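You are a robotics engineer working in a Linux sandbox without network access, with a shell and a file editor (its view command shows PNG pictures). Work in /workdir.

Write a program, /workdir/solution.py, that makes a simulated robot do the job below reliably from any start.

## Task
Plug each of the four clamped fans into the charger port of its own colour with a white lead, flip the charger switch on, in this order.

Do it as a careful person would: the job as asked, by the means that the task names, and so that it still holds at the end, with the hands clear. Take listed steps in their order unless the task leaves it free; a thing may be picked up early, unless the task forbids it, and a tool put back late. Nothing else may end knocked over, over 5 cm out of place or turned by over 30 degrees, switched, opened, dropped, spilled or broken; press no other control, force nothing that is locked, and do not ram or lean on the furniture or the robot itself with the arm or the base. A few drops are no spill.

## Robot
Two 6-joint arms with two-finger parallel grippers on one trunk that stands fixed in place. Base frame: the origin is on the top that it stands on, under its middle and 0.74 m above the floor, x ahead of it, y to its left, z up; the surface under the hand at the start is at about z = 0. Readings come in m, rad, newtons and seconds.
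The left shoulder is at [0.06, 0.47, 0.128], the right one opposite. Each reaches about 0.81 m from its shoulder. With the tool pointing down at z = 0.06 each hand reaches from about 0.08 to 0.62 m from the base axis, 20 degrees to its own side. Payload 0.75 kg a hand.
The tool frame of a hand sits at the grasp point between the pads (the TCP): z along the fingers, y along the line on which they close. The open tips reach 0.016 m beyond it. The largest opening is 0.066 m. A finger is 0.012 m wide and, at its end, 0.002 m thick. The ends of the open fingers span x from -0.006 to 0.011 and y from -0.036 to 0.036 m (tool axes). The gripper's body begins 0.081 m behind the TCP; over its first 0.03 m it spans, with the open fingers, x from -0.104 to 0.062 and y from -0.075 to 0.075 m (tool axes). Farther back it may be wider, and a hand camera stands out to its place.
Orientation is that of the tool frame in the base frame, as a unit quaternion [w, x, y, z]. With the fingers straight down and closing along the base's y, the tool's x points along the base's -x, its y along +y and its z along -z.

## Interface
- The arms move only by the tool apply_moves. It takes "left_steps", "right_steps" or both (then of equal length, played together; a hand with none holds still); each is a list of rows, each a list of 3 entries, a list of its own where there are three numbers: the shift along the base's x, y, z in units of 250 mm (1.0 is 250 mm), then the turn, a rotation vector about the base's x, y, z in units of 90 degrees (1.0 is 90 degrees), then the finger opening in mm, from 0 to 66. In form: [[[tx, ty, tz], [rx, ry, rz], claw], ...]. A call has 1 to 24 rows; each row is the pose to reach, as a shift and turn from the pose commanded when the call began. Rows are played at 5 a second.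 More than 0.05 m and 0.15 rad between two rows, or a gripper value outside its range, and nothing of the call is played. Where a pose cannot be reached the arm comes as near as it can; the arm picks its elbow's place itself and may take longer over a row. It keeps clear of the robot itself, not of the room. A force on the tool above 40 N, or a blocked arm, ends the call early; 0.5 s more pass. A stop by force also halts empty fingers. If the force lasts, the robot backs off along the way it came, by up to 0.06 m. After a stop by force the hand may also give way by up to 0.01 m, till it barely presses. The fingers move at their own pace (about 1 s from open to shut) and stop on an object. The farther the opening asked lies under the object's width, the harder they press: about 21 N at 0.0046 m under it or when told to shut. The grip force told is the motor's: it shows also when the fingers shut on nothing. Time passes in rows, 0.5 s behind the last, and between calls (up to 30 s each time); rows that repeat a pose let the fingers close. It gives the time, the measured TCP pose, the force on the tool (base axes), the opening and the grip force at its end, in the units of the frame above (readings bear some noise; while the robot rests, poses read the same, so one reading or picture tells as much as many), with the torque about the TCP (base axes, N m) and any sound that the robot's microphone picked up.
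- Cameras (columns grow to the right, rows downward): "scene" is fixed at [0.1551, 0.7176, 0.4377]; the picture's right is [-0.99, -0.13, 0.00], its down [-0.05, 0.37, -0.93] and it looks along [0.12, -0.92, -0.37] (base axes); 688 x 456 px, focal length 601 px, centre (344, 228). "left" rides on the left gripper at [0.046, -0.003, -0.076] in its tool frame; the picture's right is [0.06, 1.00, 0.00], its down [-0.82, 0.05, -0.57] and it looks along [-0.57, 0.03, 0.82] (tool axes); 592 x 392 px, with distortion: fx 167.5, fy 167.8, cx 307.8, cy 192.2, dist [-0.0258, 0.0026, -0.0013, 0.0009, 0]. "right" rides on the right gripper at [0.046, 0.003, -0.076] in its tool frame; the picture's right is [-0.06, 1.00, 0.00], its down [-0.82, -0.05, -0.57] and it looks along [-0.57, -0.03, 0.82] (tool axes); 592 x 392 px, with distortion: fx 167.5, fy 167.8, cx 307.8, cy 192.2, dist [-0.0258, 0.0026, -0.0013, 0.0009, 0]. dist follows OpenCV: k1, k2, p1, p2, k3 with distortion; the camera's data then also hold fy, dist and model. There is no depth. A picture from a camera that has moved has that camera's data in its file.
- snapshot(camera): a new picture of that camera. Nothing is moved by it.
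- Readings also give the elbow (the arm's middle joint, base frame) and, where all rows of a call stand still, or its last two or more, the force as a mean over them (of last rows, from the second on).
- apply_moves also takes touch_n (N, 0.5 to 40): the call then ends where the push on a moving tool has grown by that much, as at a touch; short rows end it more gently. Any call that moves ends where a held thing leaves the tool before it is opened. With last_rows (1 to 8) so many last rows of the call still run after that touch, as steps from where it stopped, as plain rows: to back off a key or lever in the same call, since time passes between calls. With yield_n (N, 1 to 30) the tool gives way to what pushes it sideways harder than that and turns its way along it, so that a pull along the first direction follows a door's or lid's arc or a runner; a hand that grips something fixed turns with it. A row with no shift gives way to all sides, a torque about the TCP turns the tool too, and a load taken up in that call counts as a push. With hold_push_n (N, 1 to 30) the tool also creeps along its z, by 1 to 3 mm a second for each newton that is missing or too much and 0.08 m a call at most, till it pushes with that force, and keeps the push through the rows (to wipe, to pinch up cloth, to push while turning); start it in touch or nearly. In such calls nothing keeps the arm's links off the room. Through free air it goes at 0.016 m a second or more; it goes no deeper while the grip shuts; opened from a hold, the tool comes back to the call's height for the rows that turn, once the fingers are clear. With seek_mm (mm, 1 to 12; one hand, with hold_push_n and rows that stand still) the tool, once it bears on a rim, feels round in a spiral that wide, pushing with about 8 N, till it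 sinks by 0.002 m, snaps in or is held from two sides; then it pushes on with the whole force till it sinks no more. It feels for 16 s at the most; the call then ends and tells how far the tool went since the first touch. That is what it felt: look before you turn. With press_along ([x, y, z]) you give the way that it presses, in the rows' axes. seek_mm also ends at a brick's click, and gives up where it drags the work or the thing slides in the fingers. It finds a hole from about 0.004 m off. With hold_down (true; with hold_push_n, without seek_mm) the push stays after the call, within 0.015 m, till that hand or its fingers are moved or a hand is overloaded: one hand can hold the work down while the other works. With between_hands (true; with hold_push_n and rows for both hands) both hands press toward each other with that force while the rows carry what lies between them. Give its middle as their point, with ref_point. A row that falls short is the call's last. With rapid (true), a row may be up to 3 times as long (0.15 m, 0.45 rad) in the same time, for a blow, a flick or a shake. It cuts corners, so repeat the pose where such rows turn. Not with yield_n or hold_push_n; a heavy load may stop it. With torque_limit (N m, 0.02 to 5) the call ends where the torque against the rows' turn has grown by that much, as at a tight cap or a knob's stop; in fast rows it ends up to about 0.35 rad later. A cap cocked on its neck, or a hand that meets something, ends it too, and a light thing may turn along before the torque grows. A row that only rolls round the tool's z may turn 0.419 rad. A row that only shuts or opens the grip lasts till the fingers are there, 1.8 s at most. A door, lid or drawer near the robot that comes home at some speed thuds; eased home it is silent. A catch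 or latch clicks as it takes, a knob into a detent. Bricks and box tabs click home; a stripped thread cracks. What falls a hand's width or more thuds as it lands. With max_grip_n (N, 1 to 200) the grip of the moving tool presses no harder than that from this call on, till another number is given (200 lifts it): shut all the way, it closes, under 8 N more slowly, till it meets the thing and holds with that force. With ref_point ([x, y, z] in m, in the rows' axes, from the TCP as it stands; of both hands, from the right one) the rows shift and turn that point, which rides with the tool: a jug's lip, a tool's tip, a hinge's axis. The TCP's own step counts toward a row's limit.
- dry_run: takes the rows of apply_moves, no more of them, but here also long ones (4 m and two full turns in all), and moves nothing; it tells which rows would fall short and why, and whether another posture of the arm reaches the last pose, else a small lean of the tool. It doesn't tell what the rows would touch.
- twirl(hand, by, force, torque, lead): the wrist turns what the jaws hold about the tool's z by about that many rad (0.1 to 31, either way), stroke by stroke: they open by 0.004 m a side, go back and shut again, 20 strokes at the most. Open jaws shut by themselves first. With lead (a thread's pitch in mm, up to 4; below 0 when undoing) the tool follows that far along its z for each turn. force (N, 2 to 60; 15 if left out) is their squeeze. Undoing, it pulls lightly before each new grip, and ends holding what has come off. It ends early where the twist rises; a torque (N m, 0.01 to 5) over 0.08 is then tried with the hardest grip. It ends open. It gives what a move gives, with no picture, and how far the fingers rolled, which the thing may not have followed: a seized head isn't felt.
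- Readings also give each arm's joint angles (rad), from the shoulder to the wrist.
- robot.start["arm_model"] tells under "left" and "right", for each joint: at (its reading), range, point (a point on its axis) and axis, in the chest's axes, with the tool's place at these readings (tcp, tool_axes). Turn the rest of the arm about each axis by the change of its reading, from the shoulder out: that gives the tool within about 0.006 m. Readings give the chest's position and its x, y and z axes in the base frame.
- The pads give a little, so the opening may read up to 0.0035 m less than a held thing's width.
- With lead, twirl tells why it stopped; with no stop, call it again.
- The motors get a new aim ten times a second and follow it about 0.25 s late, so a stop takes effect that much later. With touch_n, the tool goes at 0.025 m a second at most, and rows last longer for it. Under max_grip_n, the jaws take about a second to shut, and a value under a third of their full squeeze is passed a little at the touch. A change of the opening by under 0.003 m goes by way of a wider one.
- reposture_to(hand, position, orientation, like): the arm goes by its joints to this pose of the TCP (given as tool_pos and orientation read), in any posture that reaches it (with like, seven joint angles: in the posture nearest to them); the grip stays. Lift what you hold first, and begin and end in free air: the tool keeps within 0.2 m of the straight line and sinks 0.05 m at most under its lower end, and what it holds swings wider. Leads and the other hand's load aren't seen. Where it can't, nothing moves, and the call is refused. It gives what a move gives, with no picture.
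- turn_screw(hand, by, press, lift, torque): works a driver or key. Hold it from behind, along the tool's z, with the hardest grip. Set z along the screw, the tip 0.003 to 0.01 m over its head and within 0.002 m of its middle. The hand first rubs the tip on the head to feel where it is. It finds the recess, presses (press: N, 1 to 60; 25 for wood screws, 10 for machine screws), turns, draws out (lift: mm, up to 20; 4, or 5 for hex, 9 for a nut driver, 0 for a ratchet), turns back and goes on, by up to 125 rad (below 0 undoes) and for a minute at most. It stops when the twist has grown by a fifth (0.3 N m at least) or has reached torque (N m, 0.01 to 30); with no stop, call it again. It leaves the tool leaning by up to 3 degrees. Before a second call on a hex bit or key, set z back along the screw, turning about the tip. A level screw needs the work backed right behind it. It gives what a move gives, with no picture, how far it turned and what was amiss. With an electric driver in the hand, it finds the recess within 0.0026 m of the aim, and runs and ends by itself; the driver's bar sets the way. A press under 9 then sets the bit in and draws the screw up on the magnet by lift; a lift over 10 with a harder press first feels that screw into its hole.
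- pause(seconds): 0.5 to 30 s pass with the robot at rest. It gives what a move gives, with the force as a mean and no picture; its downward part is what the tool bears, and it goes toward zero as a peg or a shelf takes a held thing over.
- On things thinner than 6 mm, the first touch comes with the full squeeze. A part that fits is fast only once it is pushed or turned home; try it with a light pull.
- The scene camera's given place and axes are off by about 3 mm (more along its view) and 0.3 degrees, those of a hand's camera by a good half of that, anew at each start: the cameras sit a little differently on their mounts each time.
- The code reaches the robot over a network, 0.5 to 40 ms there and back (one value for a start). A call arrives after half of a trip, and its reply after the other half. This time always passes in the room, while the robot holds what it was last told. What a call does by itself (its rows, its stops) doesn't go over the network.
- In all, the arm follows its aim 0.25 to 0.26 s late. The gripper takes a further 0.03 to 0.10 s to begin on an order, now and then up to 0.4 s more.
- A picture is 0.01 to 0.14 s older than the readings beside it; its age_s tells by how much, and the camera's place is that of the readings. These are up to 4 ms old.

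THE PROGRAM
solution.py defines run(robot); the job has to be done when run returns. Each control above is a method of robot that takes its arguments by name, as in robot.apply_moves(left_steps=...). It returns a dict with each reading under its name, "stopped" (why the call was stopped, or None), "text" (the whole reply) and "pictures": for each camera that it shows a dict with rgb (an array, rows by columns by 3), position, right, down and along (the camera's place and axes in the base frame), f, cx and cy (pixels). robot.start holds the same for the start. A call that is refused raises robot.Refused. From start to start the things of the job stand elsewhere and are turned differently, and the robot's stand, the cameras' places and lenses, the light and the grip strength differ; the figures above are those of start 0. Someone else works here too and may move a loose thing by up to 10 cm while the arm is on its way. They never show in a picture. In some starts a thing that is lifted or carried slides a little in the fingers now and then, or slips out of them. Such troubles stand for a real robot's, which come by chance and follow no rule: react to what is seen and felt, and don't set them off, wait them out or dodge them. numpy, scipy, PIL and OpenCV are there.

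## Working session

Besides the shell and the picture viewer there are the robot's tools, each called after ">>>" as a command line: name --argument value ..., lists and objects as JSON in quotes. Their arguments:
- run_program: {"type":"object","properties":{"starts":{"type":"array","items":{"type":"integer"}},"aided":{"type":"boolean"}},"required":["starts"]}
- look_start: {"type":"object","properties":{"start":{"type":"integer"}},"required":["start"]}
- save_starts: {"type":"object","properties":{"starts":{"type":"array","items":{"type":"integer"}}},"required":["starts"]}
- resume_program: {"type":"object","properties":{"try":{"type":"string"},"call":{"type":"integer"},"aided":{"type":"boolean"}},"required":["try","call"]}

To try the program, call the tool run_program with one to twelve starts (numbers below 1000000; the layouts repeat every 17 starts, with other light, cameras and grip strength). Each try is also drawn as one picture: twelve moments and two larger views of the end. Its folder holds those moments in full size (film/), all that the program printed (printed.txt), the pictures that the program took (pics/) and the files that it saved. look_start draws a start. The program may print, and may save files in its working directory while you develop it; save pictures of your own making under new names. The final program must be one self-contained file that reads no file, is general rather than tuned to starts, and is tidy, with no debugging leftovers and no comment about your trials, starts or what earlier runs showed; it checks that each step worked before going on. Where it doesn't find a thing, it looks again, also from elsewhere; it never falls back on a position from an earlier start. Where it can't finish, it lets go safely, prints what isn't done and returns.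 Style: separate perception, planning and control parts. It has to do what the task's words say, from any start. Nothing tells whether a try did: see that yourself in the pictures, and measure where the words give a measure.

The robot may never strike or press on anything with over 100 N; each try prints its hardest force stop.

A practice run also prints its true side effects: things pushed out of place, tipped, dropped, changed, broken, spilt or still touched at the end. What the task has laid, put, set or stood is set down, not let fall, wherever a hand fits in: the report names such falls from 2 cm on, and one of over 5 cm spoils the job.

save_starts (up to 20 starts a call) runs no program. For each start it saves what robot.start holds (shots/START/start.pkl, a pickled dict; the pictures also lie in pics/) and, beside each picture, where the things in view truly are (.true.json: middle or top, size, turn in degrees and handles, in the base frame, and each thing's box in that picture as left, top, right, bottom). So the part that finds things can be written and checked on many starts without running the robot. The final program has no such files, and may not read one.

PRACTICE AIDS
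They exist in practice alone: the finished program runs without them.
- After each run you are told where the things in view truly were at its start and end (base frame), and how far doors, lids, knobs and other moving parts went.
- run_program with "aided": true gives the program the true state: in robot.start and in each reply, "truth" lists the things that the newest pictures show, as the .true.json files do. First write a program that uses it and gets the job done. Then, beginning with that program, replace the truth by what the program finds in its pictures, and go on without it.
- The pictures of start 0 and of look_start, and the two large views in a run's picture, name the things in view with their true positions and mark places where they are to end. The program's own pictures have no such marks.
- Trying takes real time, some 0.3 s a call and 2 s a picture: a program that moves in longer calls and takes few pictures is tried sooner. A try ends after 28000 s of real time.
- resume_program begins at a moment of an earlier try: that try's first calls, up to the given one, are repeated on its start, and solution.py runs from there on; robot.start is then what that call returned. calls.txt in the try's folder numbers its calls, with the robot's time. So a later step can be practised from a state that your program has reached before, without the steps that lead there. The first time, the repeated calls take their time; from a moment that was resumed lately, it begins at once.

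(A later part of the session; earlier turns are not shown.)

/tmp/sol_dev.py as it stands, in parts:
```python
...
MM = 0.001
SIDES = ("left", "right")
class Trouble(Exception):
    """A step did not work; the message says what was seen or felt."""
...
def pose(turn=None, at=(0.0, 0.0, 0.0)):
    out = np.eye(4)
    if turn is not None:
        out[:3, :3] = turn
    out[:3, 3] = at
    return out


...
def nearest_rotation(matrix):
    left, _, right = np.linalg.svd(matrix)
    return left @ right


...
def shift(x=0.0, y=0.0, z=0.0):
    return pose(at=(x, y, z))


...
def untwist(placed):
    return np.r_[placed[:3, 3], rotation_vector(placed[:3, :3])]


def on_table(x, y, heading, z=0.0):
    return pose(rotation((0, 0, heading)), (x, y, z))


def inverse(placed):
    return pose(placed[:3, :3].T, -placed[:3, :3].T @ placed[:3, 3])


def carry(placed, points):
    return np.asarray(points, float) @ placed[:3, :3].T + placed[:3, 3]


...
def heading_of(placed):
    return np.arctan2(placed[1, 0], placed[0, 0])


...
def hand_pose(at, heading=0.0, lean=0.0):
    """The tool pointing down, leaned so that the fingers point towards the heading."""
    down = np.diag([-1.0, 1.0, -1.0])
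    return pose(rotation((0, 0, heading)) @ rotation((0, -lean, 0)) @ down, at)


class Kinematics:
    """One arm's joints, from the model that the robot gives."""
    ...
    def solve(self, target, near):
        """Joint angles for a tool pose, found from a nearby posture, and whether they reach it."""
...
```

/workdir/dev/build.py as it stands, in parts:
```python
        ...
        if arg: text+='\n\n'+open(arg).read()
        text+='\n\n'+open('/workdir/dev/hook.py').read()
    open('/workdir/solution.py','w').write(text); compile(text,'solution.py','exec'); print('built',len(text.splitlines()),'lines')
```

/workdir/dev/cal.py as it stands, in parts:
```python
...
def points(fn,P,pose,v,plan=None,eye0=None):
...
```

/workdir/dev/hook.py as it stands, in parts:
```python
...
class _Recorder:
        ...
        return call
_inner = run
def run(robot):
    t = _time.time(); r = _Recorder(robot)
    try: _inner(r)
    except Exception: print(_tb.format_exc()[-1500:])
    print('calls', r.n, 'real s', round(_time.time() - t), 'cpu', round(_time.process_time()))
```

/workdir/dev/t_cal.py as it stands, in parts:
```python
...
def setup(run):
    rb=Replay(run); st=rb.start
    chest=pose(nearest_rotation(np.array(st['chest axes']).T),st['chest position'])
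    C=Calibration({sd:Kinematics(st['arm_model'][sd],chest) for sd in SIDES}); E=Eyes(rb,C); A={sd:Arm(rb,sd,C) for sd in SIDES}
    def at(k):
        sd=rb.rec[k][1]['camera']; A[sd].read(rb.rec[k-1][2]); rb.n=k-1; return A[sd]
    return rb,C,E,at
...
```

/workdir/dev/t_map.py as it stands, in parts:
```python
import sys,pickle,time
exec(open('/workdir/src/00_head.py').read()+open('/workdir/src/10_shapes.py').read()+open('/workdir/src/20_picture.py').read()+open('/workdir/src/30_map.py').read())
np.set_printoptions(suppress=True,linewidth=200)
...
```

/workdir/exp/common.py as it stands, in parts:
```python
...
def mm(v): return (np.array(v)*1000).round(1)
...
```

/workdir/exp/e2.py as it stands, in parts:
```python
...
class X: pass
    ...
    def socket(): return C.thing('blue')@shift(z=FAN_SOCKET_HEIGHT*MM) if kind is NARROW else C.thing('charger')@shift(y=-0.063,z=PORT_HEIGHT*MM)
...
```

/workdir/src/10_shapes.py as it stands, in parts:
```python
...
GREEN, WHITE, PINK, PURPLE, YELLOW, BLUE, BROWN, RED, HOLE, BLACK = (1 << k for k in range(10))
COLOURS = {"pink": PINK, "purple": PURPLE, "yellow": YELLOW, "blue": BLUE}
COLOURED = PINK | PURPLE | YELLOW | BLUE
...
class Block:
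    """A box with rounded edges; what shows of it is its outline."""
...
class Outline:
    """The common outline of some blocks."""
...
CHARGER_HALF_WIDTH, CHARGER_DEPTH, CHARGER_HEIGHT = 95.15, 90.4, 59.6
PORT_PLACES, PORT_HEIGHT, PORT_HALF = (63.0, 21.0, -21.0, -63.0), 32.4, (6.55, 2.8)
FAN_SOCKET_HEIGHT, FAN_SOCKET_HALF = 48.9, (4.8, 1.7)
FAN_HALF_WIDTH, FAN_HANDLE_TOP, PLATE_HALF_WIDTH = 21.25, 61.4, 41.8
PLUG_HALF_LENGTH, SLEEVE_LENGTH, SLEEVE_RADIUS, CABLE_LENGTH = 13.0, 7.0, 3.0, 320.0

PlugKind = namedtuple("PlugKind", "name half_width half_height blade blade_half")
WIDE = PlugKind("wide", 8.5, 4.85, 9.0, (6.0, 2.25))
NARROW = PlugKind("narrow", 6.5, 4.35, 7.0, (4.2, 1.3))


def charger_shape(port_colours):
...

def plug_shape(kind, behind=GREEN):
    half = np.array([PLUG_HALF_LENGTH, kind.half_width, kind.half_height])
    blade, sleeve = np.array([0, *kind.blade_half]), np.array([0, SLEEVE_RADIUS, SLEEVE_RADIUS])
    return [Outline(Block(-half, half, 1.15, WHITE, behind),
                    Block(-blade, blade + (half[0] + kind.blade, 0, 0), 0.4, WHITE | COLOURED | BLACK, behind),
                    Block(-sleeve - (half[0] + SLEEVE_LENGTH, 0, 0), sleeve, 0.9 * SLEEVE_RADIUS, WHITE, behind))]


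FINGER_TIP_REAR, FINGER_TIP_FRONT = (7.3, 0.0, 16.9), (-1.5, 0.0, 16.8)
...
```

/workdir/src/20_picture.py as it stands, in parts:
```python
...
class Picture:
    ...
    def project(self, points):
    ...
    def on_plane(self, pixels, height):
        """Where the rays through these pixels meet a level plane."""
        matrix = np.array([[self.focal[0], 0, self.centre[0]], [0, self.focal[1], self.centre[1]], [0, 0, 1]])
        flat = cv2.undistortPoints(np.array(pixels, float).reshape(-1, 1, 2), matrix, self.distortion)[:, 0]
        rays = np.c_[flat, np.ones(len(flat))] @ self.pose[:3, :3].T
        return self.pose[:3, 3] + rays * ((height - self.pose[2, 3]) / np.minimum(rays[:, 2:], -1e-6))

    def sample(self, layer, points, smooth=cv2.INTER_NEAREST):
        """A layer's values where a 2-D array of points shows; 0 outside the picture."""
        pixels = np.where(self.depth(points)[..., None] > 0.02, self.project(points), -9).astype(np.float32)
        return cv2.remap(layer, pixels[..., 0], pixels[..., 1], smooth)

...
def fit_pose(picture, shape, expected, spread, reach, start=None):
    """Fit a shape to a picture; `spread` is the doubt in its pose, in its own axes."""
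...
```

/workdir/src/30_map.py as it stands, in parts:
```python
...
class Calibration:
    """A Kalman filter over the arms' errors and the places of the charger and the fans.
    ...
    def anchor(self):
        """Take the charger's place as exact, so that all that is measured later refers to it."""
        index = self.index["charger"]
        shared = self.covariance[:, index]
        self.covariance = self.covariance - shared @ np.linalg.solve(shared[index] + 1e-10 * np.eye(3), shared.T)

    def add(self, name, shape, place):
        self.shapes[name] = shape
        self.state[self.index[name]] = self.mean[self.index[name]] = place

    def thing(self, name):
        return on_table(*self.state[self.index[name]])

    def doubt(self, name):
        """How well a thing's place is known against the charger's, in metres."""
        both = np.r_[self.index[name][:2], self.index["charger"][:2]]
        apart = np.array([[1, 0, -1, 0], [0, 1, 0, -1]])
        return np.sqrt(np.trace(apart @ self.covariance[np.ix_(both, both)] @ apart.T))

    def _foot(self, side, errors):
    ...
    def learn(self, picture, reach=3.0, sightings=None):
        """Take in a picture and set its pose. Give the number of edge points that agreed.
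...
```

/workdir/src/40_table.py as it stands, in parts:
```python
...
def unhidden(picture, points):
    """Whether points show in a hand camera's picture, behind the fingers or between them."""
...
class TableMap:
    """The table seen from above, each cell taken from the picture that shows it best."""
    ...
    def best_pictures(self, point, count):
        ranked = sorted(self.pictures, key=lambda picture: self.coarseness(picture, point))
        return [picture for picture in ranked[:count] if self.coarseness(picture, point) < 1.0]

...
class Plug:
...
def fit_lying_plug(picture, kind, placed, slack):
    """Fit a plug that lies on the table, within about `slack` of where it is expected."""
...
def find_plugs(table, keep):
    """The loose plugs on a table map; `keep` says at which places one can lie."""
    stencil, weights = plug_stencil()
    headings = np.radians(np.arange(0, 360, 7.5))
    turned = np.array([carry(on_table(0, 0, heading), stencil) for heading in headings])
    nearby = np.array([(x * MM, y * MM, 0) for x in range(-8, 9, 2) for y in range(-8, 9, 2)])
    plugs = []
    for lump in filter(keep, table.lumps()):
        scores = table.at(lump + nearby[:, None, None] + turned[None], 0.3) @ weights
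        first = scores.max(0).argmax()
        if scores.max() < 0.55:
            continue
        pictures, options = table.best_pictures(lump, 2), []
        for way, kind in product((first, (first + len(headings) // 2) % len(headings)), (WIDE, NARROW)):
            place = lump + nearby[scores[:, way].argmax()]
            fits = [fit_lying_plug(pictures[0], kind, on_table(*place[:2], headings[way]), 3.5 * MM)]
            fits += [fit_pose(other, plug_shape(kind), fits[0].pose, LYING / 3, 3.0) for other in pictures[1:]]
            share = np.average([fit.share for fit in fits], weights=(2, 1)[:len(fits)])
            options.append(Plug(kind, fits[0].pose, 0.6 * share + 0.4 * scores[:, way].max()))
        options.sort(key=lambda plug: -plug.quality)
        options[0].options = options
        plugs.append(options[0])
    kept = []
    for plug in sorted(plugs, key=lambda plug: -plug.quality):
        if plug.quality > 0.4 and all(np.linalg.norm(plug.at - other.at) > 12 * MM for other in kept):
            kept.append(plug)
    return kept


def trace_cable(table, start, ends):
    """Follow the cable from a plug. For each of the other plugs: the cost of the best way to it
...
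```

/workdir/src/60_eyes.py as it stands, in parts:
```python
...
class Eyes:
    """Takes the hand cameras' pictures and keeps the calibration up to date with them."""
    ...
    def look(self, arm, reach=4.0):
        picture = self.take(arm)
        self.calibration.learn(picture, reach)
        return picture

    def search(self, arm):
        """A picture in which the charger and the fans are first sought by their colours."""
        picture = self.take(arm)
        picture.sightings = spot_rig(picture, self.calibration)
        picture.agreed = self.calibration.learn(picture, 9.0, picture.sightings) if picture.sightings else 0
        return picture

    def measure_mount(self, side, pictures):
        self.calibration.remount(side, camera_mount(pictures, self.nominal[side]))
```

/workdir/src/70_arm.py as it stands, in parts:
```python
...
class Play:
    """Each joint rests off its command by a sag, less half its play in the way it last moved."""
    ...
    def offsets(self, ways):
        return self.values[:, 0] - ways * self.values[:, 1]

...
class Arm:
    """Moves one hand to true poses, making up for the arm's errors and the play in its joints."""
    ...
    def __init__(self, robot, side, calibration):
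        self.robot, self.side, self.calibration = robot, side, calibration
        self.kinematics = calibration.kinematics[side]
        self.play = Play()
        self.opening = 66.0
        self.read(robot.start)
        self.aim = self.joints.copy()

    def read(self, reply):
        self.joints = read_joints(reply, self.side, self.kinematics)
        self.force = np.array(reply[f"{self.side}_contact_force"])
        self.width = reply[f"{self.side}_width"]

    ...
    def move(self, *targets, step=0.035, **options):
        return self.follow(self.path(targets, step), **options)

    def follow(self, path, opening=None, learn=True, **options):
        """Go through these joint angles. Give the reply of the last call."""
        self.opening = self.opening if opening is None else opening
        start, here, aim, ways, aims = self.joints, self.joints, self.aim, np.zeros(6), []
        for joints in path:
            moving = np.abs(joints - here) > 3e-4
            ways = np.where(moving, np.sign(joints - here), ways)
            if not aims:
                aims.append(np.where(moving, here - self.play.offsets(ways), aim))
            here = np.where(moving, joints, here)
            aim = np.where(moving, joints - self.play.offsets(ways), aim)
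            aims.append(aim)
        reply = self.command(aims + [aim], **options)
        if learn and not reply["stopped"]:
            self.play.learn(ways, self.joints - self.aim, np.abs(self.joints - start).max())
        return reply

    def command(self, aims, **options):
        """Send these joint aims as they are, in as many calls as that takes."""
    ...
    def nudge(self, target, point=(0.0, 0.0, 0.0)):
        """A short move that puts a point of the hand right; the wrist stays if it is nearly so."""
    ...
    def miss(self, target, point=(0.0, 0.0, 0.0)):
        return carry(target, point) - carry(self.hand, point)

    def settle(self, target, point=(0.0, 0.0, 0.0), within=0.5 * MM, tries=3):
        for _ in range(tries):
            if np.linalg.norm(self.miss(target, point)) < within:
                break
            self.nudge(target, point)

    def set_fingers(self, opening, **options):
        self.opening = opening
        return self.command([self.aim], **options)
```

```bash
cd /workdir; python3 - <<'E'
s=open('src/10_shapes.py').read()
s=s.replace("3.0, 320.0","3.0, 330.0")
s=s.replace('''PlugKind = namedtuple("PlugKind", "name half_width half_height blade blade_half")''','''PlugKind = namedtuple("PlugKind", "name half_width half_height blade blade_half")''')
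s=s.replace('''NARROW = PlugKind("narrow", 6.5, 4.35, 7.0, (4.2, 1.3))
''','''NARROW = PlugKind("narrow", 6.5, 4.35, 7.0, (4.2, 1.3))
KINDS = (NARROW, WIDE)
''')
s=s.replace('''def plug_shape(kind, behind=GREEN):''','''def plug_shape(kind, behind=GREEN, seated=False):''')
s=s.replace('''    return [Outline(Block(-half, half, 1.15, WHITE, behind),
                    Block(-blade, blade + (half[0] + kind.blade, 0, 0), 0.4, WHITE | COLOURED | BLACK, behind),
                    Block(-sleeve - (half[0] + SLEEVE_LENGTH, 0, 0), sleeve, 0.9 * SLEEVE_RADIUS, WHITE, behind))]
''','''    blocks = [Block(-half, half, 1.15, WHITE, behind),
              Block(-sleeve - (half[0] + SLEEVE_LENGTH, 0, 0), sleeve, 0.9 * SLEEVE_RADIUS, WHITE, behind),
              Block(-blade, blade + (half[0] + kind.blade, 0, 0), 0.4, WHITE | COLOURED | BLACK, behind)]
    return [Outline(*blocks[:2 if seated else 3])]


def plug_tip(kind):
    return np.array([(PLUG_HALF_LENGTH + kind.blade) * MM, 0.0, 0.0])
''')
open('src/10_shapes.py','w').write(s)
s=open('src/30_map.py').read()
s=s.replace('''    def doubt(self, name):
        """How well a thing's place is known against the charger's, in metres."""
        both = np.r_[self.index[name][:2], self.index["charger"][:2]]
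        apart = np.array([[1, 0, -1, 0], [0, 1, 0, -1]])
        return np.sqrt(np.trace(apart @ self.covariance[np.ix_(both, both)] @ apart.T))
''','''    def socket(self, colour, kind):
        """The mouth of the socket that takes this colour's plug of this kind; x points into it."""
        if kind is NARROW:
            return self.thing(colour) @ shift(z=FAN_SOCKET_HEIGHT * MM)
        return self.thing("charger") @ shift(y=PORT_PLACES[self.ports.index(colour)] * MM, z=PORT_HEIGHT * MM)

    def seat(self, colour, kind):
        """The pose of a plug that is home in that socket."""
        return self.socket(colour, kind) @ shift(x=-PLUG_HALF_LENGTH * MM)
''')
open('src/30_map.py','w').write(s)
s=open('src/40_table.py').read()
s=s.replace("        options.sort(key=lambda plug: -plug.quality)\n        options[0].options = options\n        plugs.append(options[0])\n","        plugs.append(max(options, key=lambda plug: plug.quality))\n")
s=s.replace("plug.quality > 0.4 and","plug.quality > 0.6 and")
s+='''

def occupancy(pictures, points):
    """From 0 to 1: whether points are white in all of the pictures that show them."""
    flat = points.reshape(1, -1, 3)
    views = np.array([np.where(unhidden(picture, flat), picture.sample(picture.pale, flat, cv2.INTER_LINEAR), 2.0)
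                      for picture in pictures]).min(0)
    return np.where(views > 1.5, 0.0, views).reshape(points.shape[:-1])


@dataclass(eq=False)
class Lead:
    """What is known of a lead: where each end was last seen, its loose plugs as the newest
    look showed them, and the ends that are in the sockets of its colour."""

    places: dict
    plugs: dict
    seated: set
    colour: str = None
    failures: int = 0

    def loose(self):
        return [kind for kind in KINDS if kind not in self.seated]


def share_out(leads, plugs, table):
    """Tell which plug belongs to which lead, by the cables and by where the plugs were before."""
    narrow, wide = ([plug for plug in plugs if plug.kind is kind] for kind in KINDS)
    joined = {(start, end): cost for start in narrow if wide
              for end, (cost, _) in zip(wide, trace_cable(table, start, wide))}

    def cost_of(lead, ends):
        cost = 0.0 if lead.seated else min(joined.get((ends[NARROW], ends[WIDE]), np.inf), 40.0)
        for kind in lead.loose():
            if ends[kind] is None:
                cost += 12.0
            elif kind in lead.places:
                moved = np.linalg.norm(ends[kind].at - lead.places[kind])
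                cost += 6.0 * min(moved / 0.02, 1.0) + 20.0 * moved
                cost += 100.0 * any(np.linalg.norm(ends[kind].at - lead.places[other]) > (CABLE_LENGTH + 35) * MM
                                    for other in lead.seated)
        return cost

    def ways(kind, found):
        takers = [lead for lead in leads if kind in lead.loose()]
        padded = found + [None] * max(len(takers) - len(found), 1)
        return [dict(zip(takers, chosen)) for chosen in dict.fromkeys(permutations(padded, len(takers)))]

    best = min(product(ways(NARROW, narrow), ways(WIDE, wide)), key=lambda choice: sum(
        cost_of(lead, {kind: given.get(lead) for kind, given in zip(KINDS, choice)}) for lead in leads))
    for lead in leads:
        lead.plugs = {kind: given[lead] for kind, given in zip(KINDS, best) if given.get(lead)}
        lead.places.update({kind: plug.at for kind, plug in lead.plugs.items()})
'''
open('src/40_table.py','w').write(s)
E
cat > src/65_plan.py <<'E'


# ======================================================================================
# Planning
# ======================================================================================

FINGER_END = np.array([2.9, 0.0, 16.85]) * MM
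HOVER = 55 * MM
CARRY_HEIGHT = 53 * MM

# How a plug is taken: by which hand, its lean, where along the body the fingers close (mm),
# how far their tips stay over the table (mm), and how far each stands off before closing (mm).
Grip = namedtuple("Grip", "side lean along clear room")

# The next thing to do: take this end of a lead to its socket, or else to a place on the table.
Step = namedtuple("Step", "lead kind colour grip place")


def level(placed, kind):
    return on_table(placed[0, 3], placed[1, 3], heading_of(placed), kind.half_height * MM)


def hold_of(kind, grip):
    """The hand's pose in the frame of the plug that it holds."""
    leaned = hand_pose((0, 0, 0), 0.0, grip.lean)
    lowest = min(carry(leaned, np.array([FINGER_TIP_REAR, FINGER_TIP_FRONT]) * MM)[:, 2])
    return shift(grip.along * MM - carry(leaned, FINGER_END)[0], 0, (grip.clear - kind.half_height) * MM - lowest) @ leaned


def hand_points(opening):
    """Points on the outline of the fingers and of the gripper's body, in the tool frame."""
    half = opening / 2
    levels = [(17, -2, 8, half + 2), (-25, -17, 17, half + 20), (-81, -40, 30, half + 45), (-82, -104, 62, 75),
              (-111, -104, 62, 75)]
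    corners = np.array([[(x, side * y, z) for x in np.linspace(front, rear, 3) for side in (-1, -0.4, 0.4, 1)]
                        for z, front, rear, y in levels])
    return np.linspace(corners[:-1], corners[1:], 8).reshape(-1, 3) * MM


class Planner:
    """Chooses views, grips and the order of the work."""

    LEANS = np.radians([12, 20, 4, 28, 35])

    def __init__(self, calibration, leads):
        self.calibration, self.leads = calibration, leads
        self.rest = {side: hand_pose((0.2, 0.36 * sign, 0.28)) for side, sign in zip(SIDES, (1, -1))}
        self.rest_joints = {side: calibration.kinematics[side].solve(self.rest[side], calibration.kinematics[side].zero)[0]
                            for side in SIDES}

    def strain(self, side, *hands):
        """How awkward these hand poses are for an arm: 0 if easy, infinite if out of reach."""
        joints, worst = self.rest_joints[side], 0.0
        limits = self.calibration.kinematics[side].limits
        for hand in hands:
            joints, reached = self.calibration.joints(side, hand, joints)
            margin = np.minimum(joints - limits[:, 0], limits[:, 1] - joints).min()
            if not reached or margin < 0.1 or joints[2] < 0.5 or joints[4] < 0.2:
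                return np.inf
            worst = max(worst, 3 * (0.9 - joints[2]), 4 * (0.45 - joints[4]))
        return worst

    def view(self, hands, sides=SIDES):
        """The first of these hand poses that an arm reaches well, and that arm."""
        for hand in hands:
            strains = {side: self.strain(side, hand) for side in sides}
            side = min(sides, key=lambda side: (strains[side], np.linalg.norm(hand[:3, 3] - self.rest[side][:3, 3])))
            if np.isfinite(strains[side]):
                return side, hand
        return None

    def table_views(self, around=None, aside=0.0):
        """Views from above of the table before the charger; only near some places, if given."""
        charger, views = self.calibration.thing("charger"), []
        for column, y in enumerate(np.array([-0.26, 0.0, 0.26]) + aside):
            if around is None or any(abs(carry(inverse(charger), place)[1] - y) < 0.2 for place in around):
                for x in (-0.065, -0.225)[::1 if column % 2 else -1]:
                    views.append(self.view(charger @ hand_pose((x - back, y, z), 0.0, lean) for z, back, lean in (
                        (0.2, 0.0, 0.0), (0.19, 0.0, 0.1), (0.17, 0.01, 0.15), (0.15, 0.03, 0.25))))
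        return [view for view in views if view]

    def blocks(self):
        """What the hand has to keep out of: (pose, low corner, high corner), sizes in mm."""
        blocks = [(self.calibration.thing("charger"), (0, -CHARGER_HALF_WIDTH, -9), (100, CHARGER_HALF_WIDTH, 67))]
        for colour in COLOURS:
            blocks += [(self.calibration.thing(colour), (0, -FAN_HALF_WIDTH, -9), (45, FAN_HALF_WIDTH, FAN_HANDLE_TOP)),
                       (self.calibration.thing(colour), (12, -PLATE_HALF_WIDTH, -9), (45, PLATE_HALF_WIDTH, 6)),
                       (self.calibration.thing(colour), (40, -PLATE_HALF_WIDTH, -9), (200, PLATE_HALF_WIDTH, 85))]
        for lead in self.leads:
            blocks += [(self.calibration.socket(lead.colour, kind), (-35, -kind.half_width, -60), (0, kind.half_width, 5))
                       for kind in lead.seated]
        return blocks

    def collides(self, points, margin=2.0):
        for placed, low, high in self.blocks():
            local = carry(inverse(placed), points) / MM
            if ((local > np.array(low) - margin) & (local < np.array(high) + margin)).all(-1).any():
                return True
        return False

    @staticmethod
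    def clutter(plug, grip, pictures):
        """From 0 to 1: how surely a fingertip would come down on a cable or on another plug."""
        xs = grip.along + np.arange(-6, 6.1, 3)
        ys = plug.kind.half_width + np.arange(2.2, grip.room + 3, 1.5)
        zs = np.r_[[2.0] if grip.clear < 4 else [], np.arange(8.0, 52.0, 3.0)]
        grid = np.stack(np.meshgrid(xs, np.r_[-ys, ys], zs, indexing="ij"), -1) * MM
        taken = occupancy(pictures, carry(on_table(*plug.at[:2], heading_of(plug.pose)), grid))
        return float(np.sort(taken.max(2).ravel())[-3:].mean())

    def grips(self, plug, pictures, goals=(), sides=SIDES):
        """(cost, grip) for the ways of taking a plug on to these plug poses, best first."""
        lying, found = level(plug.pose, plug.kind), []
        places = {}
        for along, clear, room in product((-3, -7, 1), (1.3, 4.4), (4.5, 3.0)):
            clutter = self.clutter(plug, Grip(None, 0, along, clear, room), pictures)
            places[along, clear, room] = (8 * max(clutter - 0.25, 0) + 0.1 * abs(along + 3) + 0.8 * (clear > 4)
                                          + 0.3 * (room < 4))
        for side, lean in product(sides, self.LEANS):
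            hold = hold_of(plug.kind, Grip(side, lean, -3, 1.3, 4.5))
            strain = self.strain(side, shift(z=HOVER) @ lying @ hold, lying @ hold, *(goal @ hold for goal in goals))
            for place in sorted(places, key=places.get) if np.isfinite(strain) else ():
                grip = Grip(side, lean, *place)
                outline = hand_points(2 * (plug.kind.half_width + grip.room))
                if not self.collides(carry(lying @ hold_of(plug.kind, grip), outline)):
                    found.append((places[place] + strain + 1.5 * abs(lean - self.LEANS[0]), grip))
                    break
        return sorted(found, key=lambda option: option[0])

    def way_in(self, colour, kind):
        seat = self.calibration.seat(colour, kind)
        return shift(z=CARRY_HEIGHT - seat[2, 3]) @ seat @ shift(x=-0.04), seat @ shift(x=0.008)

    def free_places(self, lead, kind, table):
        """(cost, pose) for places on the table where this end of a lead could be laid, best first."""
        charger, found = self.calibration.thing("charger"), []
        patch = np.array([(x, y, 0) for x in range(-24, 25, 3) for y in range(-20, 21, 3)]) * MM
        other = lead.places[WIDE if kind is NARROW else NARROW]
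        for x, y, heading in product(np.arange(-0.2, -0.06, 0.02), np.arange(-0.3, 0.31, 0.02), np.radians([-30, 0, 30])):
            placed = charger @ on_table(x, y, heading, kind.half_height * MM)
            behind = carry(placed, (-0.06, 0, 0))
            if np.linalg.norm(behind - other) < (CABLE_LENGTH - 90) * MM:
                clutter = table.at(carry(placed, patch), 0.3).mean()
                found.append((30 * clutter + 6 * np.linalg.norm(placed[:3, 3] - lead.places[kind]) + 0.3 * abs(heading), placed))
        return sorted(found, key=lambda option: option[0])

    def hand_over(self, lead, kind, colour, table):
        """A grip and a place, to lay a plug where the arm that serves its socket can take it."""
        plug, best = lead.plugs[kind], (np.inf, None, None)
        holds = [(side, hold_of(kind, Grip(side, lean, -3, 1.3, 4.5))) for side, lean in product(SIDES, self.LEANS[:3])]
        holds = [(side, hold) for side, hold in holds
                 if np.isfinite(self.strain(side, *(goal @ hold for goal in self.way_in(colour, kind))))]
        takers = {grip.side for _, grip in self.grips(plug, table.pictures)}
        for cost, place in self.free_places(lead, kind, table):
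            if cost > best[0]:
                break
            onward = min((self.strain(side, shift(z=HOVER) @ place @ hold) for side, hold in holds), default=np.inf)
            if cost + 2 * onward < best[0]:
                for more, grip in self.grips(plug, table.pictures, (shift(z=HOVER) @ place, place), takers)[:1]:
                    best = min(best, (cost + 2 * onward + more, grip, place), key=lambda option: option[0])
        return best

    def colours(self):
        """A colour for each lead: the loose leads, from right to left, get the free fans in that order."""
        across = inverse(self.calibration.thing("charger"))
        loose = [lead for lead in self.leads if not lead.seated and lead.places]
        loose.sort(key=lambda lead: carry(across, list(lead.places.values()))[:, 1].mean())
        given = {lead: lead.colour for lead in self.leads if lead.seated}
        free = sorted(set(COLOURS) - set(given.values()), key=lambda colour: (across @ self.calibration.thing(colour))[1, 3])
        return {**given, **dict(zip(loose, free))}

    def hindrance(self, colour, kinds, plug):
        """How much plugs in these sockets of a colour, and their cable, would cover a loose plug."""
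        cost = 0.0
        for kind in kinds:
            x, y, _ = carry(inverse(self.calibration.socket(colour, kind)), plug.at)
            cost += np.clip((0.04 - abs(y)) / 0.015, 0, 1) * np.interp(x, (-0.09, -0.06, -0.045), (0, 1, 4))
        if len(kinds) == 2:
            ends = np.array([self.calibration.socket(colour, kind) @ (-0.033, 0, 0, 1) for kind in KINDS])[:, :3]
            half = (ends[0] - ends[1]) / 2
            depth = np.sqrt(max(2 * (0.95 * CABLE_LENGTH * MM / np.pi) ** 2 - half @ half, 1e-4))
            angles = np.linspace(0, np.pi, 40)[:, None]
            loop = ends.mean(0) + np.cos(angles) * half - np.sin(angles) * depth * self.calibration.thing(colour)[:3, 0]
            cost += 1.5 * np.clip(1.4 - np.linalg.norm((loop - plug.at)[:, :2], axis=1).min() / 0.025, 0, 1)
            cost += 0.4 * (cv2.pointPolygonTest(loop[:, :2].astype(np.float32), tuple(plug.at[:2]), False) > 0)
        return cost

    def order_costs(self, colours):
        """For each lead, the least hindrance to the others if it is done first."""
        leads = [lead for lead in colours if lead.loose()]
        covers = {(first, later): sum(self.hindrance(colours[first], KINDS, plug) for plug in later.plugs.values())
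                  for first, later in permutations(leads, 2)}
        costs = {}
        for order in permutations(leads):
            cost = sum(covers[first, later] for k, first in enumerate(order) for later in order[k + 1:])
            costs[order[0]] = min(cost, costs.get(order[0], np.inf))
        return costs

    def next_step(self, table):
        colours, options = self.colours(), []
        for lead, cost in self.order_costs(colours).items():
            cost += 1.5 * lead.failures - 6.0 * len(lead.seated) + 5.0 * (len(lead.plugs) < len(lead.loose()))
            for kind, plug in lead.plugs.items():
                own = sum(self.hindrance(colours[lead], (kind,), other) for other in lead.plugs.values() if other is not plug)
                first = cost + own + 0.7 * (kind is WIDE)
                direct = self.grips(plug, table.pictures, self.way_in(colours[lead], kind))
                options += [(first + more, Step(lead, kind, colours[lead], grip, None)) for more, grip in direct[:1]]
                if not direct:
                    options.append((first + 2.5, Step(lead, kind, colours[lead], None, None)))
        for _, step in sorted(options, key=lambda option: option[0]):
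            if step.grip is None:
                _, grip, place = self.hand_over(step.lead, step.kind, step.colour, table)
                step = step._replace(grip=grip, place=place)
            if step.grip is not None:
                return step
        return None
E
cat > src/80_job.py <<'E'


# ======================================================================================
# Control: the job
# ======================================================================================

def note(*words):
    pass


class Job:
    ROUNDS = 30

    def __init__(self, robot):
        start = robot.start
        chest = pose(nearest_rotation(np.array(start["chest axes"]).T), start["chest position"])
        self.calibration = Calibration({side: Kinematics(start["arm_model"][side], chest) for side in SIDES})
        self.eyes = Eyes(robot, self.calibration)
        self.arms = {side: Arm(robot, side, self.calibration) for side in SIDES}
        self.leads = [Lead({}, {}, set()) for _ in COLOURS]
        self.planner = Planner(self.calibration, self.leads)
        self.resting = set()
        self.switched_on = False

    # ---- moving about

    def rest(self, side):
        if side not in self.resting:
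            self.arms[side].rise()
            self.arms[side].travel(self.planner.rest[side], opening=66.0)
            self.resting.add(side)

    def go(self, side, hand, opening=66.0):
        """Bring one hand to a pose in free air, with the other one out of the way."""
        self.rest(SIDES[1 - SIDES.index(side)])
        self.resting.discard(side)
        self.arms[side].rise()
        self.arms[side].travel(hand, opening=opening)
        return self.arms[side]

    # ---- looking

    def find_rig(self):
        """Find the charger and the fans, and calibrate each arm on them."""
        calibration, lean = self.calibration, np.radians(35)
        for side, sign in (("right", -1), ("left", 1)):
            pictures = []
            for x, y, z in ((0.32, 0.15, 0.22), (0.27, 0.05, 0.26), (0.3, 0.3, 0.25), (0.38, 0.2, 0.25)):
                picture = self.eyes.search(self.go(side, hand_pose((x, sign * y, z), 0.0, lean)))
                if picture.agreed:
                    pictures.append(picture)
                    break
            else:
                raise Trouble(f"the {side} camera doesn't find the charger")
            for y in (0.2, 0.0):
                view = self.planner.view((calibration.thing("charger") @ hand_pose((-0.09, sign * (y + aside), 0.15), 0.0, lean)
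                                          for aside in (0.0, 0.04, 0.08, 0.12)), (side,))
                if view:
                    pictures.append(self.eyes.search(self.go(*view)))
            self.eyes.measure_mount(side, pictures)
        missing = [name for name in calibration.THINGS if name not in calibration.shapes]
        if missing:
            raise Trouble(f"no fan found of these colours: {', '.join(missing)}")
        calibration.anchor()

    def take_views(self, views):
        active = [side for side in SIDES if side not in self.resting]
        views = sorted(views, key=lambda view: (view[0] not in active, view[0]))
        return [self.eyes.look(self.go(*view)) for view in views]

    def survey(self):
        """Look at the table and bring what is known of the leads up to date."""
        places = [lead.places.get(kind) for lead in self.leads for kind in lead.loose()]
        nearby = None if any(place is None for place in places) else places
        pictures = []
        for around, aside in ((nearby, 0.0), (None, 0.09), (None, -0.09)):
            pictures += self.take_views(self.planner.table_views(around, aside))
            table = self.eyes.read_table(pictures, self.leads)
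            note("survey", [(lead.colour, [k.name for k in lead.seated], {k.name[0]: (p.at[:2].round(3).tolist(), round(np.degrees(heading_of(p.pose))), round(float(p.quality), 2)) for k, p in lead.plugs.items()}) for lead in self.leads])
            if all(len(lead.plugs) == len(lead.loose()) for lead in self.leads):
                break
        return table

    # ---- handling a plug

    def pick_up(self, plug, grip, goals, table):
        """Take a plug from the table. Give the arm and the plug's pose in its hand."""
        kind, pictures = plug.kind, list(table.pictures)
        arm = self.go(grip.side, shift(z=HOVER) @ level(plug.pose, kind) @ hold_of(kind, grip))
        for height, slack in ((18 * MM, 5 * MM), (7 * MM, 3 * MM)):
            pictures.append(self.eyes.look(arm))
            fit = fit_lying_plug(pictures[-1], kind, plug.pose, slack)
            note(" fit", round(fit.share, 2), (untwist(inverse(plug.pose) @ fit.pose) * 1000).round(1))
            if fit.share < 0.45:
                raise Trouble(f"the {kind.name} plug is no longer where it was seen")
            plug = Plug(kind, fit.pose, fit.share)
            if height > 10 * MM:
                grips = self.planner.grips(plug, pictures, goals, (grip.side,))
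                if not grips:
                    raise Trouble(f"the {kind.name} plug can't be taken where it lies now")
                grip = grips[0][1]
                note(" grip", round(grips[0][0], 2), grip)
            hand = level(plug.pose, kind) @ hold_of(kind, grip)
            if height > 10 * MM:
                arm.move(shift(z=0.8 * HOVER) @ hand, shift(z=height) @ hand, step=0.012, opening=2 * (kind.half_width + grip.room))
            else:
                arm.nudge(shift(z=height) @ hand, FINGER_END)
        arm.nudge(shift(z=3 * MM) @ hand, FINGER_END)
        arm.nudge(hand, FINGER_END)
        note(" down", (arm.miss(hand, FINGER_END) * 1000).round(1), arm.force)
        arm.set_fingers(0.0)
        note(" shut", arm.width, arm.force)
        if not arm.holds(kind):
            raise Trouble(f"the fingers shut to {arm.width / MM:.1f} mm, which is not the {kind.name} plug")
        held = self.eyes.held_plug(arm, kind, inverse(arm.hand) @ plug.pose, (2 * MM, 2 * MM, 0.7 * MM, 0.04, 0.02, 0.06))
        return arm, held

    def carry_to(self, arm, kind, held, goal):
        """Lift the held plug, clear of the sockets and their cables, and bring it to a pose."""
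        charger = self.calibration.thing("charger")
        plug, goal = inverse(charger) @ arm.hand @ held, inverse(charger) @ goal
        back = min(-0.03 - carry(plug, plug_tip(kind))[0], 0.0)
        stops = [shift(z=0.004) @ plug, shift(back, 0, 0.008) @ plug, shift(back, 0, CARRY_HEIGHT - plug[2, 3]) @ plug]
        over = shift(z=CARRY_HEIGHT - goal[2, 3]) @ goal
        if abs(goal[1, 3] - plug[1, 3]) > 0.04:
            stops += [shift(x=min(-0.085 - end[0, 3], 0.0)) @ end for end in (stops[-1], over)]
        reply = arm.move(*(charger @ stop @ inverse(held) for stop in (*stops, over, goal)), step=0.018)
        note(" carried", arm.width, arm.force, reply["stopped"])
        if reply["stopped"] or not arm.holds(kind):
            raise Trouble(f"carrying the {kind.name} plug ended early: {reply['stopped'] or 'it left the fingers'}")

    def lay_down(self, arm, kind, held, place):
        self.carry_to(arm, kind, held, shift(z=0.012) @ place)
        for height in (5 * MM, 0.5 * MM):
            arm.nudge(shift(z=height) @ place @ inverse(held), FINGER_END)
        arm.let_go()

    def plug_in(self, arm, kind, held, colour):
        """Bring the held plug to its socket and push it till it snaps home."""
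        tip = plug_tip(kind)

        def at(depth, off=(0.0, 0.0)):
            """The plug's pose with its tip so deep (mm) in the socket."""
            return self.calibration.socket(colour, kind) @ shift(depth * MM, off[0] * MM, off[1] * MM) @ shift(*-tip)

        def tip_place():
            return carry(inverse(self.calibration.socket(colour, kind)) @ arm.hand @ held, tip) / MM

        self.carry_to(arm, kind, held, at(-30))
        for off in ((0, 0), (0, 0), (0, -2), (0, 2), (2, 0), (-2, 0)):
            arm.move(at(-18, off) @ inverse(held), step=0.006)
            for depths in ((-11, -6), (-3.5, -1.5)):
                held = self.eyes.held_plug(arm, kind, held)
                for depth in depths:
                    arm.nudge(at(depth, off) @ inverse(held), carry(held, tip))
            for _ in range(3):
                note(" aim", tip_place().round(1))
                if np.linalg.norm(tip_place()[1:] - off) < 1.0:
                    break
                arm.nudge(at(-1.5, off) @ inverse(held), carry(held, tip))
            if self.push(arm, kind, lambda: tip_place()[0], self.calibration.socket(colour, kind)[:3, 0]):
                return arm.let_go()
            arm.move(shift(*-(tip_place()[0] + 26) * MM * self.calibration.socket(colour, kind)[:3, 0]) @ arm.hand, step=0.004)
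            if not arm.holds(kind):
                raise Trouble(f"the {kind.name} plug left the fingers at its socket")
        raise Trouble(f"the {kind.name} plug doesn't go into the {colour} socket")

    def push(self, arm, kind, depth, way):
        """Push the held plug on, step by step. Give whether it snapped home."""
        hand, first_depth, first_force = arm.hand, depth(), arm.force @ way
        for travel in np.arange(4.0, 30.0, 3.0):
            reply = arm.move(shift(*travel * MM * way) @ hand, step=0.0016, learn=False)
            push = first_force - arm.force @ way
            note("  push", travel, round(depth(), 1), round(push, 1), "snap" in reply["text"])
            if "snap" in reply["text"]:
                return True
            if reply["stopped"] or push > (24 if depth() > 3.0 else 14) and travel > depth() - first_depth + 4:
                break
        return False

    def do(self, step, table):
        lead, kind = step.lead, step.kind
        goals = (self.planner.way_in(step.colour, kind) if step.place is None
                 else (shift(z=HOVER) @ step.place, step.place))
        arm, held = self.pick_up(lead.plugs[kind], step.grip, goals, table)
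        if step.place is not None:
            self.lay_down(arm, kind, held, step.place)
            lead.places[kind] = step.place[:3, 3]
            return
        lead.places[kind] = self.calibration.seat(step.colour, kind)[:3, 3]
        self.plug_in(arm, kind, held, step.colour)
        lead.colour = step.colour
        lead.seated.add(kind)

    def connect_fans(self):
        for _ in range(self.ROUNDS):
            if not any(lead.loose() for lead in self.leads):
                return
            table = self.survey()
            step = self.planner.next_step(table)
            if step is None:
                raise Trouble("no plug lies where it can be taken")
            note("STEP", step.colour, step.kind.name, step.grip, None if step.place is None else step.place[:3, 3].round(3))
            try:
                self.do(step, table)
            except Trouble as trouble:
                print(f"Trying again: {trouble}")
                step.lead.failures += 1
                self.arms[step.grip.side].let_go()


def run(robot):
    job = Job(robot)
    job.find_rig()
    job.connect_fans()
    for side in SIDES:
        job.rest(side)
E
python3 - <<'E'
s=open('/workdir/src/60_eyes.py').read()
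s+='''
    def read_table(self, pictures, leads):
        """Make a map of the table and find the leads' loose plugs on it."""
        charger = self.calibration.thing("charger")
        table = TableMap(pictures, charger[:2, 3] - (0.38, 0.48), charger[:2, 3] + (0.03, 0.46))
        seats = [self.calibration.seat(lead.colour, kind) for lead in leads for kind in lead.seated]

        def loose_at(place):
            picture = table.best_pictures(place, 1)[0]
            return carry(inverse(charger), place)[0] < -8 * MM and all(
                np.linalg.norm(picture.on_plane(picture.project(place), seat[2, 3])[0] - seat[:3, 3]) > 9 * MM for seat in seats)

        share_out(leads, find_plugs(table, loose_at), table)
        return table

    def held_plug(self, arm, kind, held, spread=(3 * MM, 0.6 * MM, 0.7 * MM, 0.02, 0.05, 0.03)):
        """The pose of the held plug in the hand, from a new picture."""
        picture = self.look(arm)
        shape, expected = plug_shape(kind, GREEN | BLACK | BROWN | COLOURED), picture.hand @ held
        fit = max((fit_pose(picture, shape, expected, spread, 4.0, expected @ shift(x=along * MM)) for along in (0, -3.5, 3.5)),
                  key=lambda fit: fit.share)
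        note(" held", round(fit.share, 2), (untwist(inverse(expected) @ fit.pose) * 1000).round(1), picture.agreed)
        if fit.share < 0.4:
            raise Trouble(f"the {kind.name} plug doesn't show between the fingers as it should")
        return inverse(picture.hand) @ fit.pose
'''
s=s.replace("        self.calibration.learn(picture, reach)\n","        picture.agreed = self.calibration.learn(picture, reach)\n")
open('/workdir/src/60_eyes.py','w').write(s)
s=open('/workdir/src/70_arm.py').read()
s=s.replace('''    def follow(self, path,''','''    def travel(self, target, **options):
        """A move through free air; by the joints where the straight line is out of reach."""
        try:
            path = self.path([target], 0.04)
        except Trouble:
            joints, reached = self.calibration.joints(self.side, target, self.joints)
            if not reached:
                raise
            path = np.linspace(self.joints, joints, 12)[1:]
        reply = self.follow(path, **options)
        if reply["stopped"]:
            raise Trouble(f"the {self.side} arm was stopped: {reply['stopped']}")

    def rise(self):
        """Lift the fingertips over the plugs, the cables and the charger."""
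        low = carry(self.hand, FINGER_END)[2]
        if low < HOVER - 0.01:
            self.move(shift(z=HOVER + 0.005 - low) @ self.hand, step=0.015)
        elif low < 0.09:
            self.move(shift(-0.015, 0, 0.02) @ self.hand, step=0.015)

    def follow(self, path,''')
a=s.index('    def settle(')
s=s[:a]+'''    def set_fingers(self, opening, **options):
        self.opening = opening
        return self.command([self.aim], **options)

    def holds(self, kind):
        return abs(self.width / MM + 0.9 - 2 * kind.half_width) < 1.3

    def let_go(self):
        """Stop pushing, open the fingers a little and lift them off."""
        if self.opening == 0:
            self.command([self.joints - self.play.offsets(np.zeros(6))] * 2)
            self.set_fingers(max(self.width / MM, 12.0) + 9.0)
        self.move(shift(z=0.03) @ self.hand, step=0.008)
'''
s=s.replace('''                self.aim = self.joints.copy()
                break''','''                self.aim, self.play = self.joints.copy(), Play()
                break''')
open('/workdir/src/70_arm.py','w').write(s)
s=open('/workdir/dev/hook.py').read()
s=s.replace("_inner = run\n","""_log = open('log.txt', 'w', buffering=1); _rec = [None]
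def note(*w): _print(_rec[0].n if _rec[0] else '', *w, file=_log)
_print = print
def print(*w): note('PRINT', *w); _print(*w)
_inner = run
""").replace("r = _Recorder(robot)","r = _rec[0] = _Recorder(robot)")
open('/workdir/dev/hook.py','w').write(s)
E
cat > dev/t_plan.py <<'E'
import sys; sys.path.insert(0,'/workdir/dev')
from t_cal import *
for s in (1,12,5,8,13):
    rb,C,E,P,Q=survey(f'007_start{s}'); t=time.time()
    leads=[Lead({}, {}, set()) for _ in COLOURS]; PL=Planner(C,leads); T=E.read_table(Q,leads); t1=time.time()
    print(s,[(v[0][0],v[1][:3,3].round(2).tolist()) for v in PL.table_views()])
    cols=PL.colours(); oc=PL.order_costs(cols)
    for l in leads:
        for k,p in l.plugs.items():
            g=PL.grips(p,Q,PL.way_in(cols[l],k)); txt=(round(g[0][0],2),g[0][1].side,round(np.degrees(g[0][1].lean)),g[0][1][2:]) if g else None
            if not g:
                t2=time.time(); c,gr,pl=PL.hand_over(l,k,cols[l],T); txt=('relay',round(c,2),gr and gr.side,pl is not None and (pl[:2,3].round(3),round(np.degrees(heading_of(pl)))),round(time.time()-t2,1))
            print('  ',cols[l],round(oc[l],1),k.name,p.at[:2].round(3),round(np.degrees(heading_of(p.pose))),txt)
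    t2=time.time(); st=PL.next_step(T); print('  ->',st.colour,st.kind.name,'times',round(t1-t,1),round(time.time()-t2,1))
E
export OMP_NUM_THREADS=1 OPENBLAS_NUM_THREADS=1; python3 dev/t_plan.py
```

```text
1 [('r', [0.22, -0.39, 0.2]), ('r', [0.38, -0.39, 0.2]), ('r', [0.38, -0.13, 0.2]), ('r', [0.22, -0.13, 0.2]), ('l', [0.22, 0.13, 0.2]), ('l', [0.38, 0.13, 0.2])]
   blue 7.9 narrow [ 0.341 -0.387] 13 (np.float64(0.0), 'right', 12, (-3, 1.3, 4.5))
   blue 7.9 wide [ 0.321 -0.3  ] 13 (np.float64(0.0), 'right', 12, (-3, 1.3, 4.5))
   purple 2.7 narrow [0.355 0.04 ] -31 (np.float64(0.0), 'left', 12, (-3, 1.3, 4.5))
   purple 2.7 wide [ 0.308 -0.037] -31 (np.float64(0.7), 'right', 12, (1, 1.3, 3.0))
   yellow 5.8 narrow [ 0.369 -0.027] -8 (np.float64(0.21), 'left', 20, (-3, 1.3, 4.5))
   yellow 5.8 wide [ 0.357 -0.116] -10 (np.float64(0.0), 'right', 12, (-3, 1.3, 4.5))
   pink 2.7 narrow [ 0.35  -0.253] -31 (np.float64(0.0), 'right', 12, (-3, 1.3, 4.5))
   pink 2.7 wide [ 0.397 -0.176] -31 (np.float64(0.0), 'right', 12, (-3, 1.3, 4.5))
  -> pink narrow times 6.9 1.8
12 [('r', [0.22, -0.34, 0.2]), ('r', [0.38, -0.34, 0.2]), ('r', [0.38, -0.08, 0.2]), ('r', [0.22, -0.08, 0.2]), ('l', [0.23, 0.18, 0.2]), ('l', [0.39, 0.18, 0.2])]
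   pink 0.0 narrow [ 0.389 -0.154] 13 (np.float64(0.0), 'right', 12, (-3, 1.3, 4.5))
   pink 0.0 wide [ 0.37  -0.067] 12 (np.float64(0.69), 'right', 12, (-3, 1.3, 4.5))
   yellow 1.2 narrow [0.395 0.087] -27 (np.float64(0.0), 'left', 12, (-3, 1.3, 4.5))
   yellow 1.2 wide [0.356 0.006] -26 (np.float64(0.14), 'right', 12, (-3, 1.3, 4.5))
   blue 3.0 narrow [ 0.272 -0.235] -15 (np.float64(0.05), 'right', 12, (-3, 1.3, 4.5))
   blue 3.0 wide [ 0.296 -0.148] -15 (np.float64(4.83), 'right', 12, (1, 1.3, 4.5))
   purple 3.4 narrow [0.285 0.184] -5 (np.float64(0.0), 'left', 12, (-3, 1.3, 4.5))
   purple 3.4 wide [0.279 0.095] -5 (np.float64(1.37), 'right', 35, (-3, 1.3, 4.5))
  -> pink narrow times 5.9 1.9
5 [('r', [0.22, -0.34, 0.2]), ('r', [0.38, -0.34, 0.2]), ('r', [0.39, -0.08, 0.2]), ('r', [0.23, -0.08, 0.2]), ('l', [0.23, 0.18, 0.2]), ('l', [0.39, 0.18, 0.2])]
   blue 4.3 narrow [ 0.42 -0.38] 36 (np.float64(2.29), 'right', 12, (-7, 1.3, 4.5))
   blue 4.3 wide [ 0.366 -0.308] 37 (np.float64(0.0), 'right', 12, (-3, 1.3, 4.5))
   pink 2.8 narrow [ 0.356 -0.195] -22 (np.float64(0.0), 'right', 12, (-3, 1.3, 4.5))
   pink 2.8 wide [ 0.389 -0.111] -22 (np.float64(0.21), 'right', 20, (-3, 1.3, 4.5))
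   purple 2.8 narrow [0.415 0.177] 8 (np.float64(1.66), 'left', 12, (-3, 1.3, 4.5))
   purple 2.8 wide [0.427 0.088] 7 (np.float64(1.62), 'left', 35, (-3, 1.3, 4.5))
   yellow 7.6 narrow [0.368 0.088] 1 (np.float64(0.0), 'left', 12, (-3, 1.3, 4.5))
   yellow 7.6 wide [ 0.362 -0.003] -4 (np.float64(0.0), 'right', 12, (-3, 1.3, 4.5))
  -> pink narrow times 6.9 1.6
8 [('r', [0.17, -0.29, 0.2]), ('r', [0.33, -0.29, 0.2]), ('r', [0.33, -0.03, 0.2]), ('r', [0.17, -0.03, 0.2]), ('l', [0.17, 0.23, 0.2]), ('l', [0.33, 0.23, 0.2])]
   purple 2.3 narrow [0.288 0.286] -12 (np.float64(0.4), 'left', 12, (-7, 1.3, 4.5))
   purple 2.3 wide [0.27  0.198] -11 (np.float64(5.74), 'left', 12, (1, 1.3, 3.0))
   blue 5.8 narrow [ 0.268 -0.324] -29 (np.float64(3.07), 'right', 12, (1, 1.3, 3.0))
   blue 5.8 wide [ 0.311 -0.245] -28 (np.float64(0.0), 'right', 12, (-3, 1.3, 4.5))
   yellow 1.0 narrow [0.333 0.144] -25 (np.float64(0.0), 'left', 12, (-3, 1.3, 4.5))
   yellow 1.0 wide [0.295 0.061] -24 (np.float64(0.6), 'left', 35, (-3, 1.3, 4.5))
   pink 0.0 narrow [ 0.317 -0.16 ] -35 (np.float64(0.0), 'right', 12, (-3, 1.3, 4.5))
   pink 0.0 wide [ 0.369 -0.087] -35 (np.float64(0.42), 'left', 28, (-3, 1.3, 4.5))
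  -> pink narrow times 7.2 2.2
13 [('r', [0.23, -0.44, 0.2]), ('r', [0.39, -0.44, 0.2]), ('r', [0.38, -0.18, 0.2]), ('r', [0.22, -0.18, 0.2]), ('l', [0.22, 0.08, 0.2]), ('l', [0.38, 0.08, 0.2])]
   yellow 4.4 narrow [ 0.413 -0.064] -9 (np.float64(0.21), 'right', 20, (-3, 1.3, 4.5))
   yellow 4.4 wide [ 0.399 -0.152] -9 (np.float64(0.33), 'right', 12, (-3, 1.3, 4.5))
   purple 5.4 narrow [0.31  0.127] 7 (np.float64(0.0), 'left', 12, (-3, 1.3, 4.5))
   purple 5.4 wide [0.322 0.038] 8 (np.float64(0.0), 'right', 12, (-3, 1.3, 4.5))
   blue 1.9 narrow [ 0.375 -0.491] 16 (np.float64(5.97), 'right', 12, (-3, 1.3, 4.5))
   blue 1.9 wide [ 0.351 -0.404] 16 (np.float64(0.0), 'right', 12, (-3, 1.3, 4.5))
   pink 0.6 narrow [ 0.373 -0.29 ] -17 (np.float64(0.0), 'right', 12, (-3, 1.3, 4.5))
   pink 0.6 wide [ 0.399 -0.204] -17 (np.float64(0.0), 'right', 12, (-3, 1.3, 4.5))
  -> pink narrow times 6.8 1.7
```

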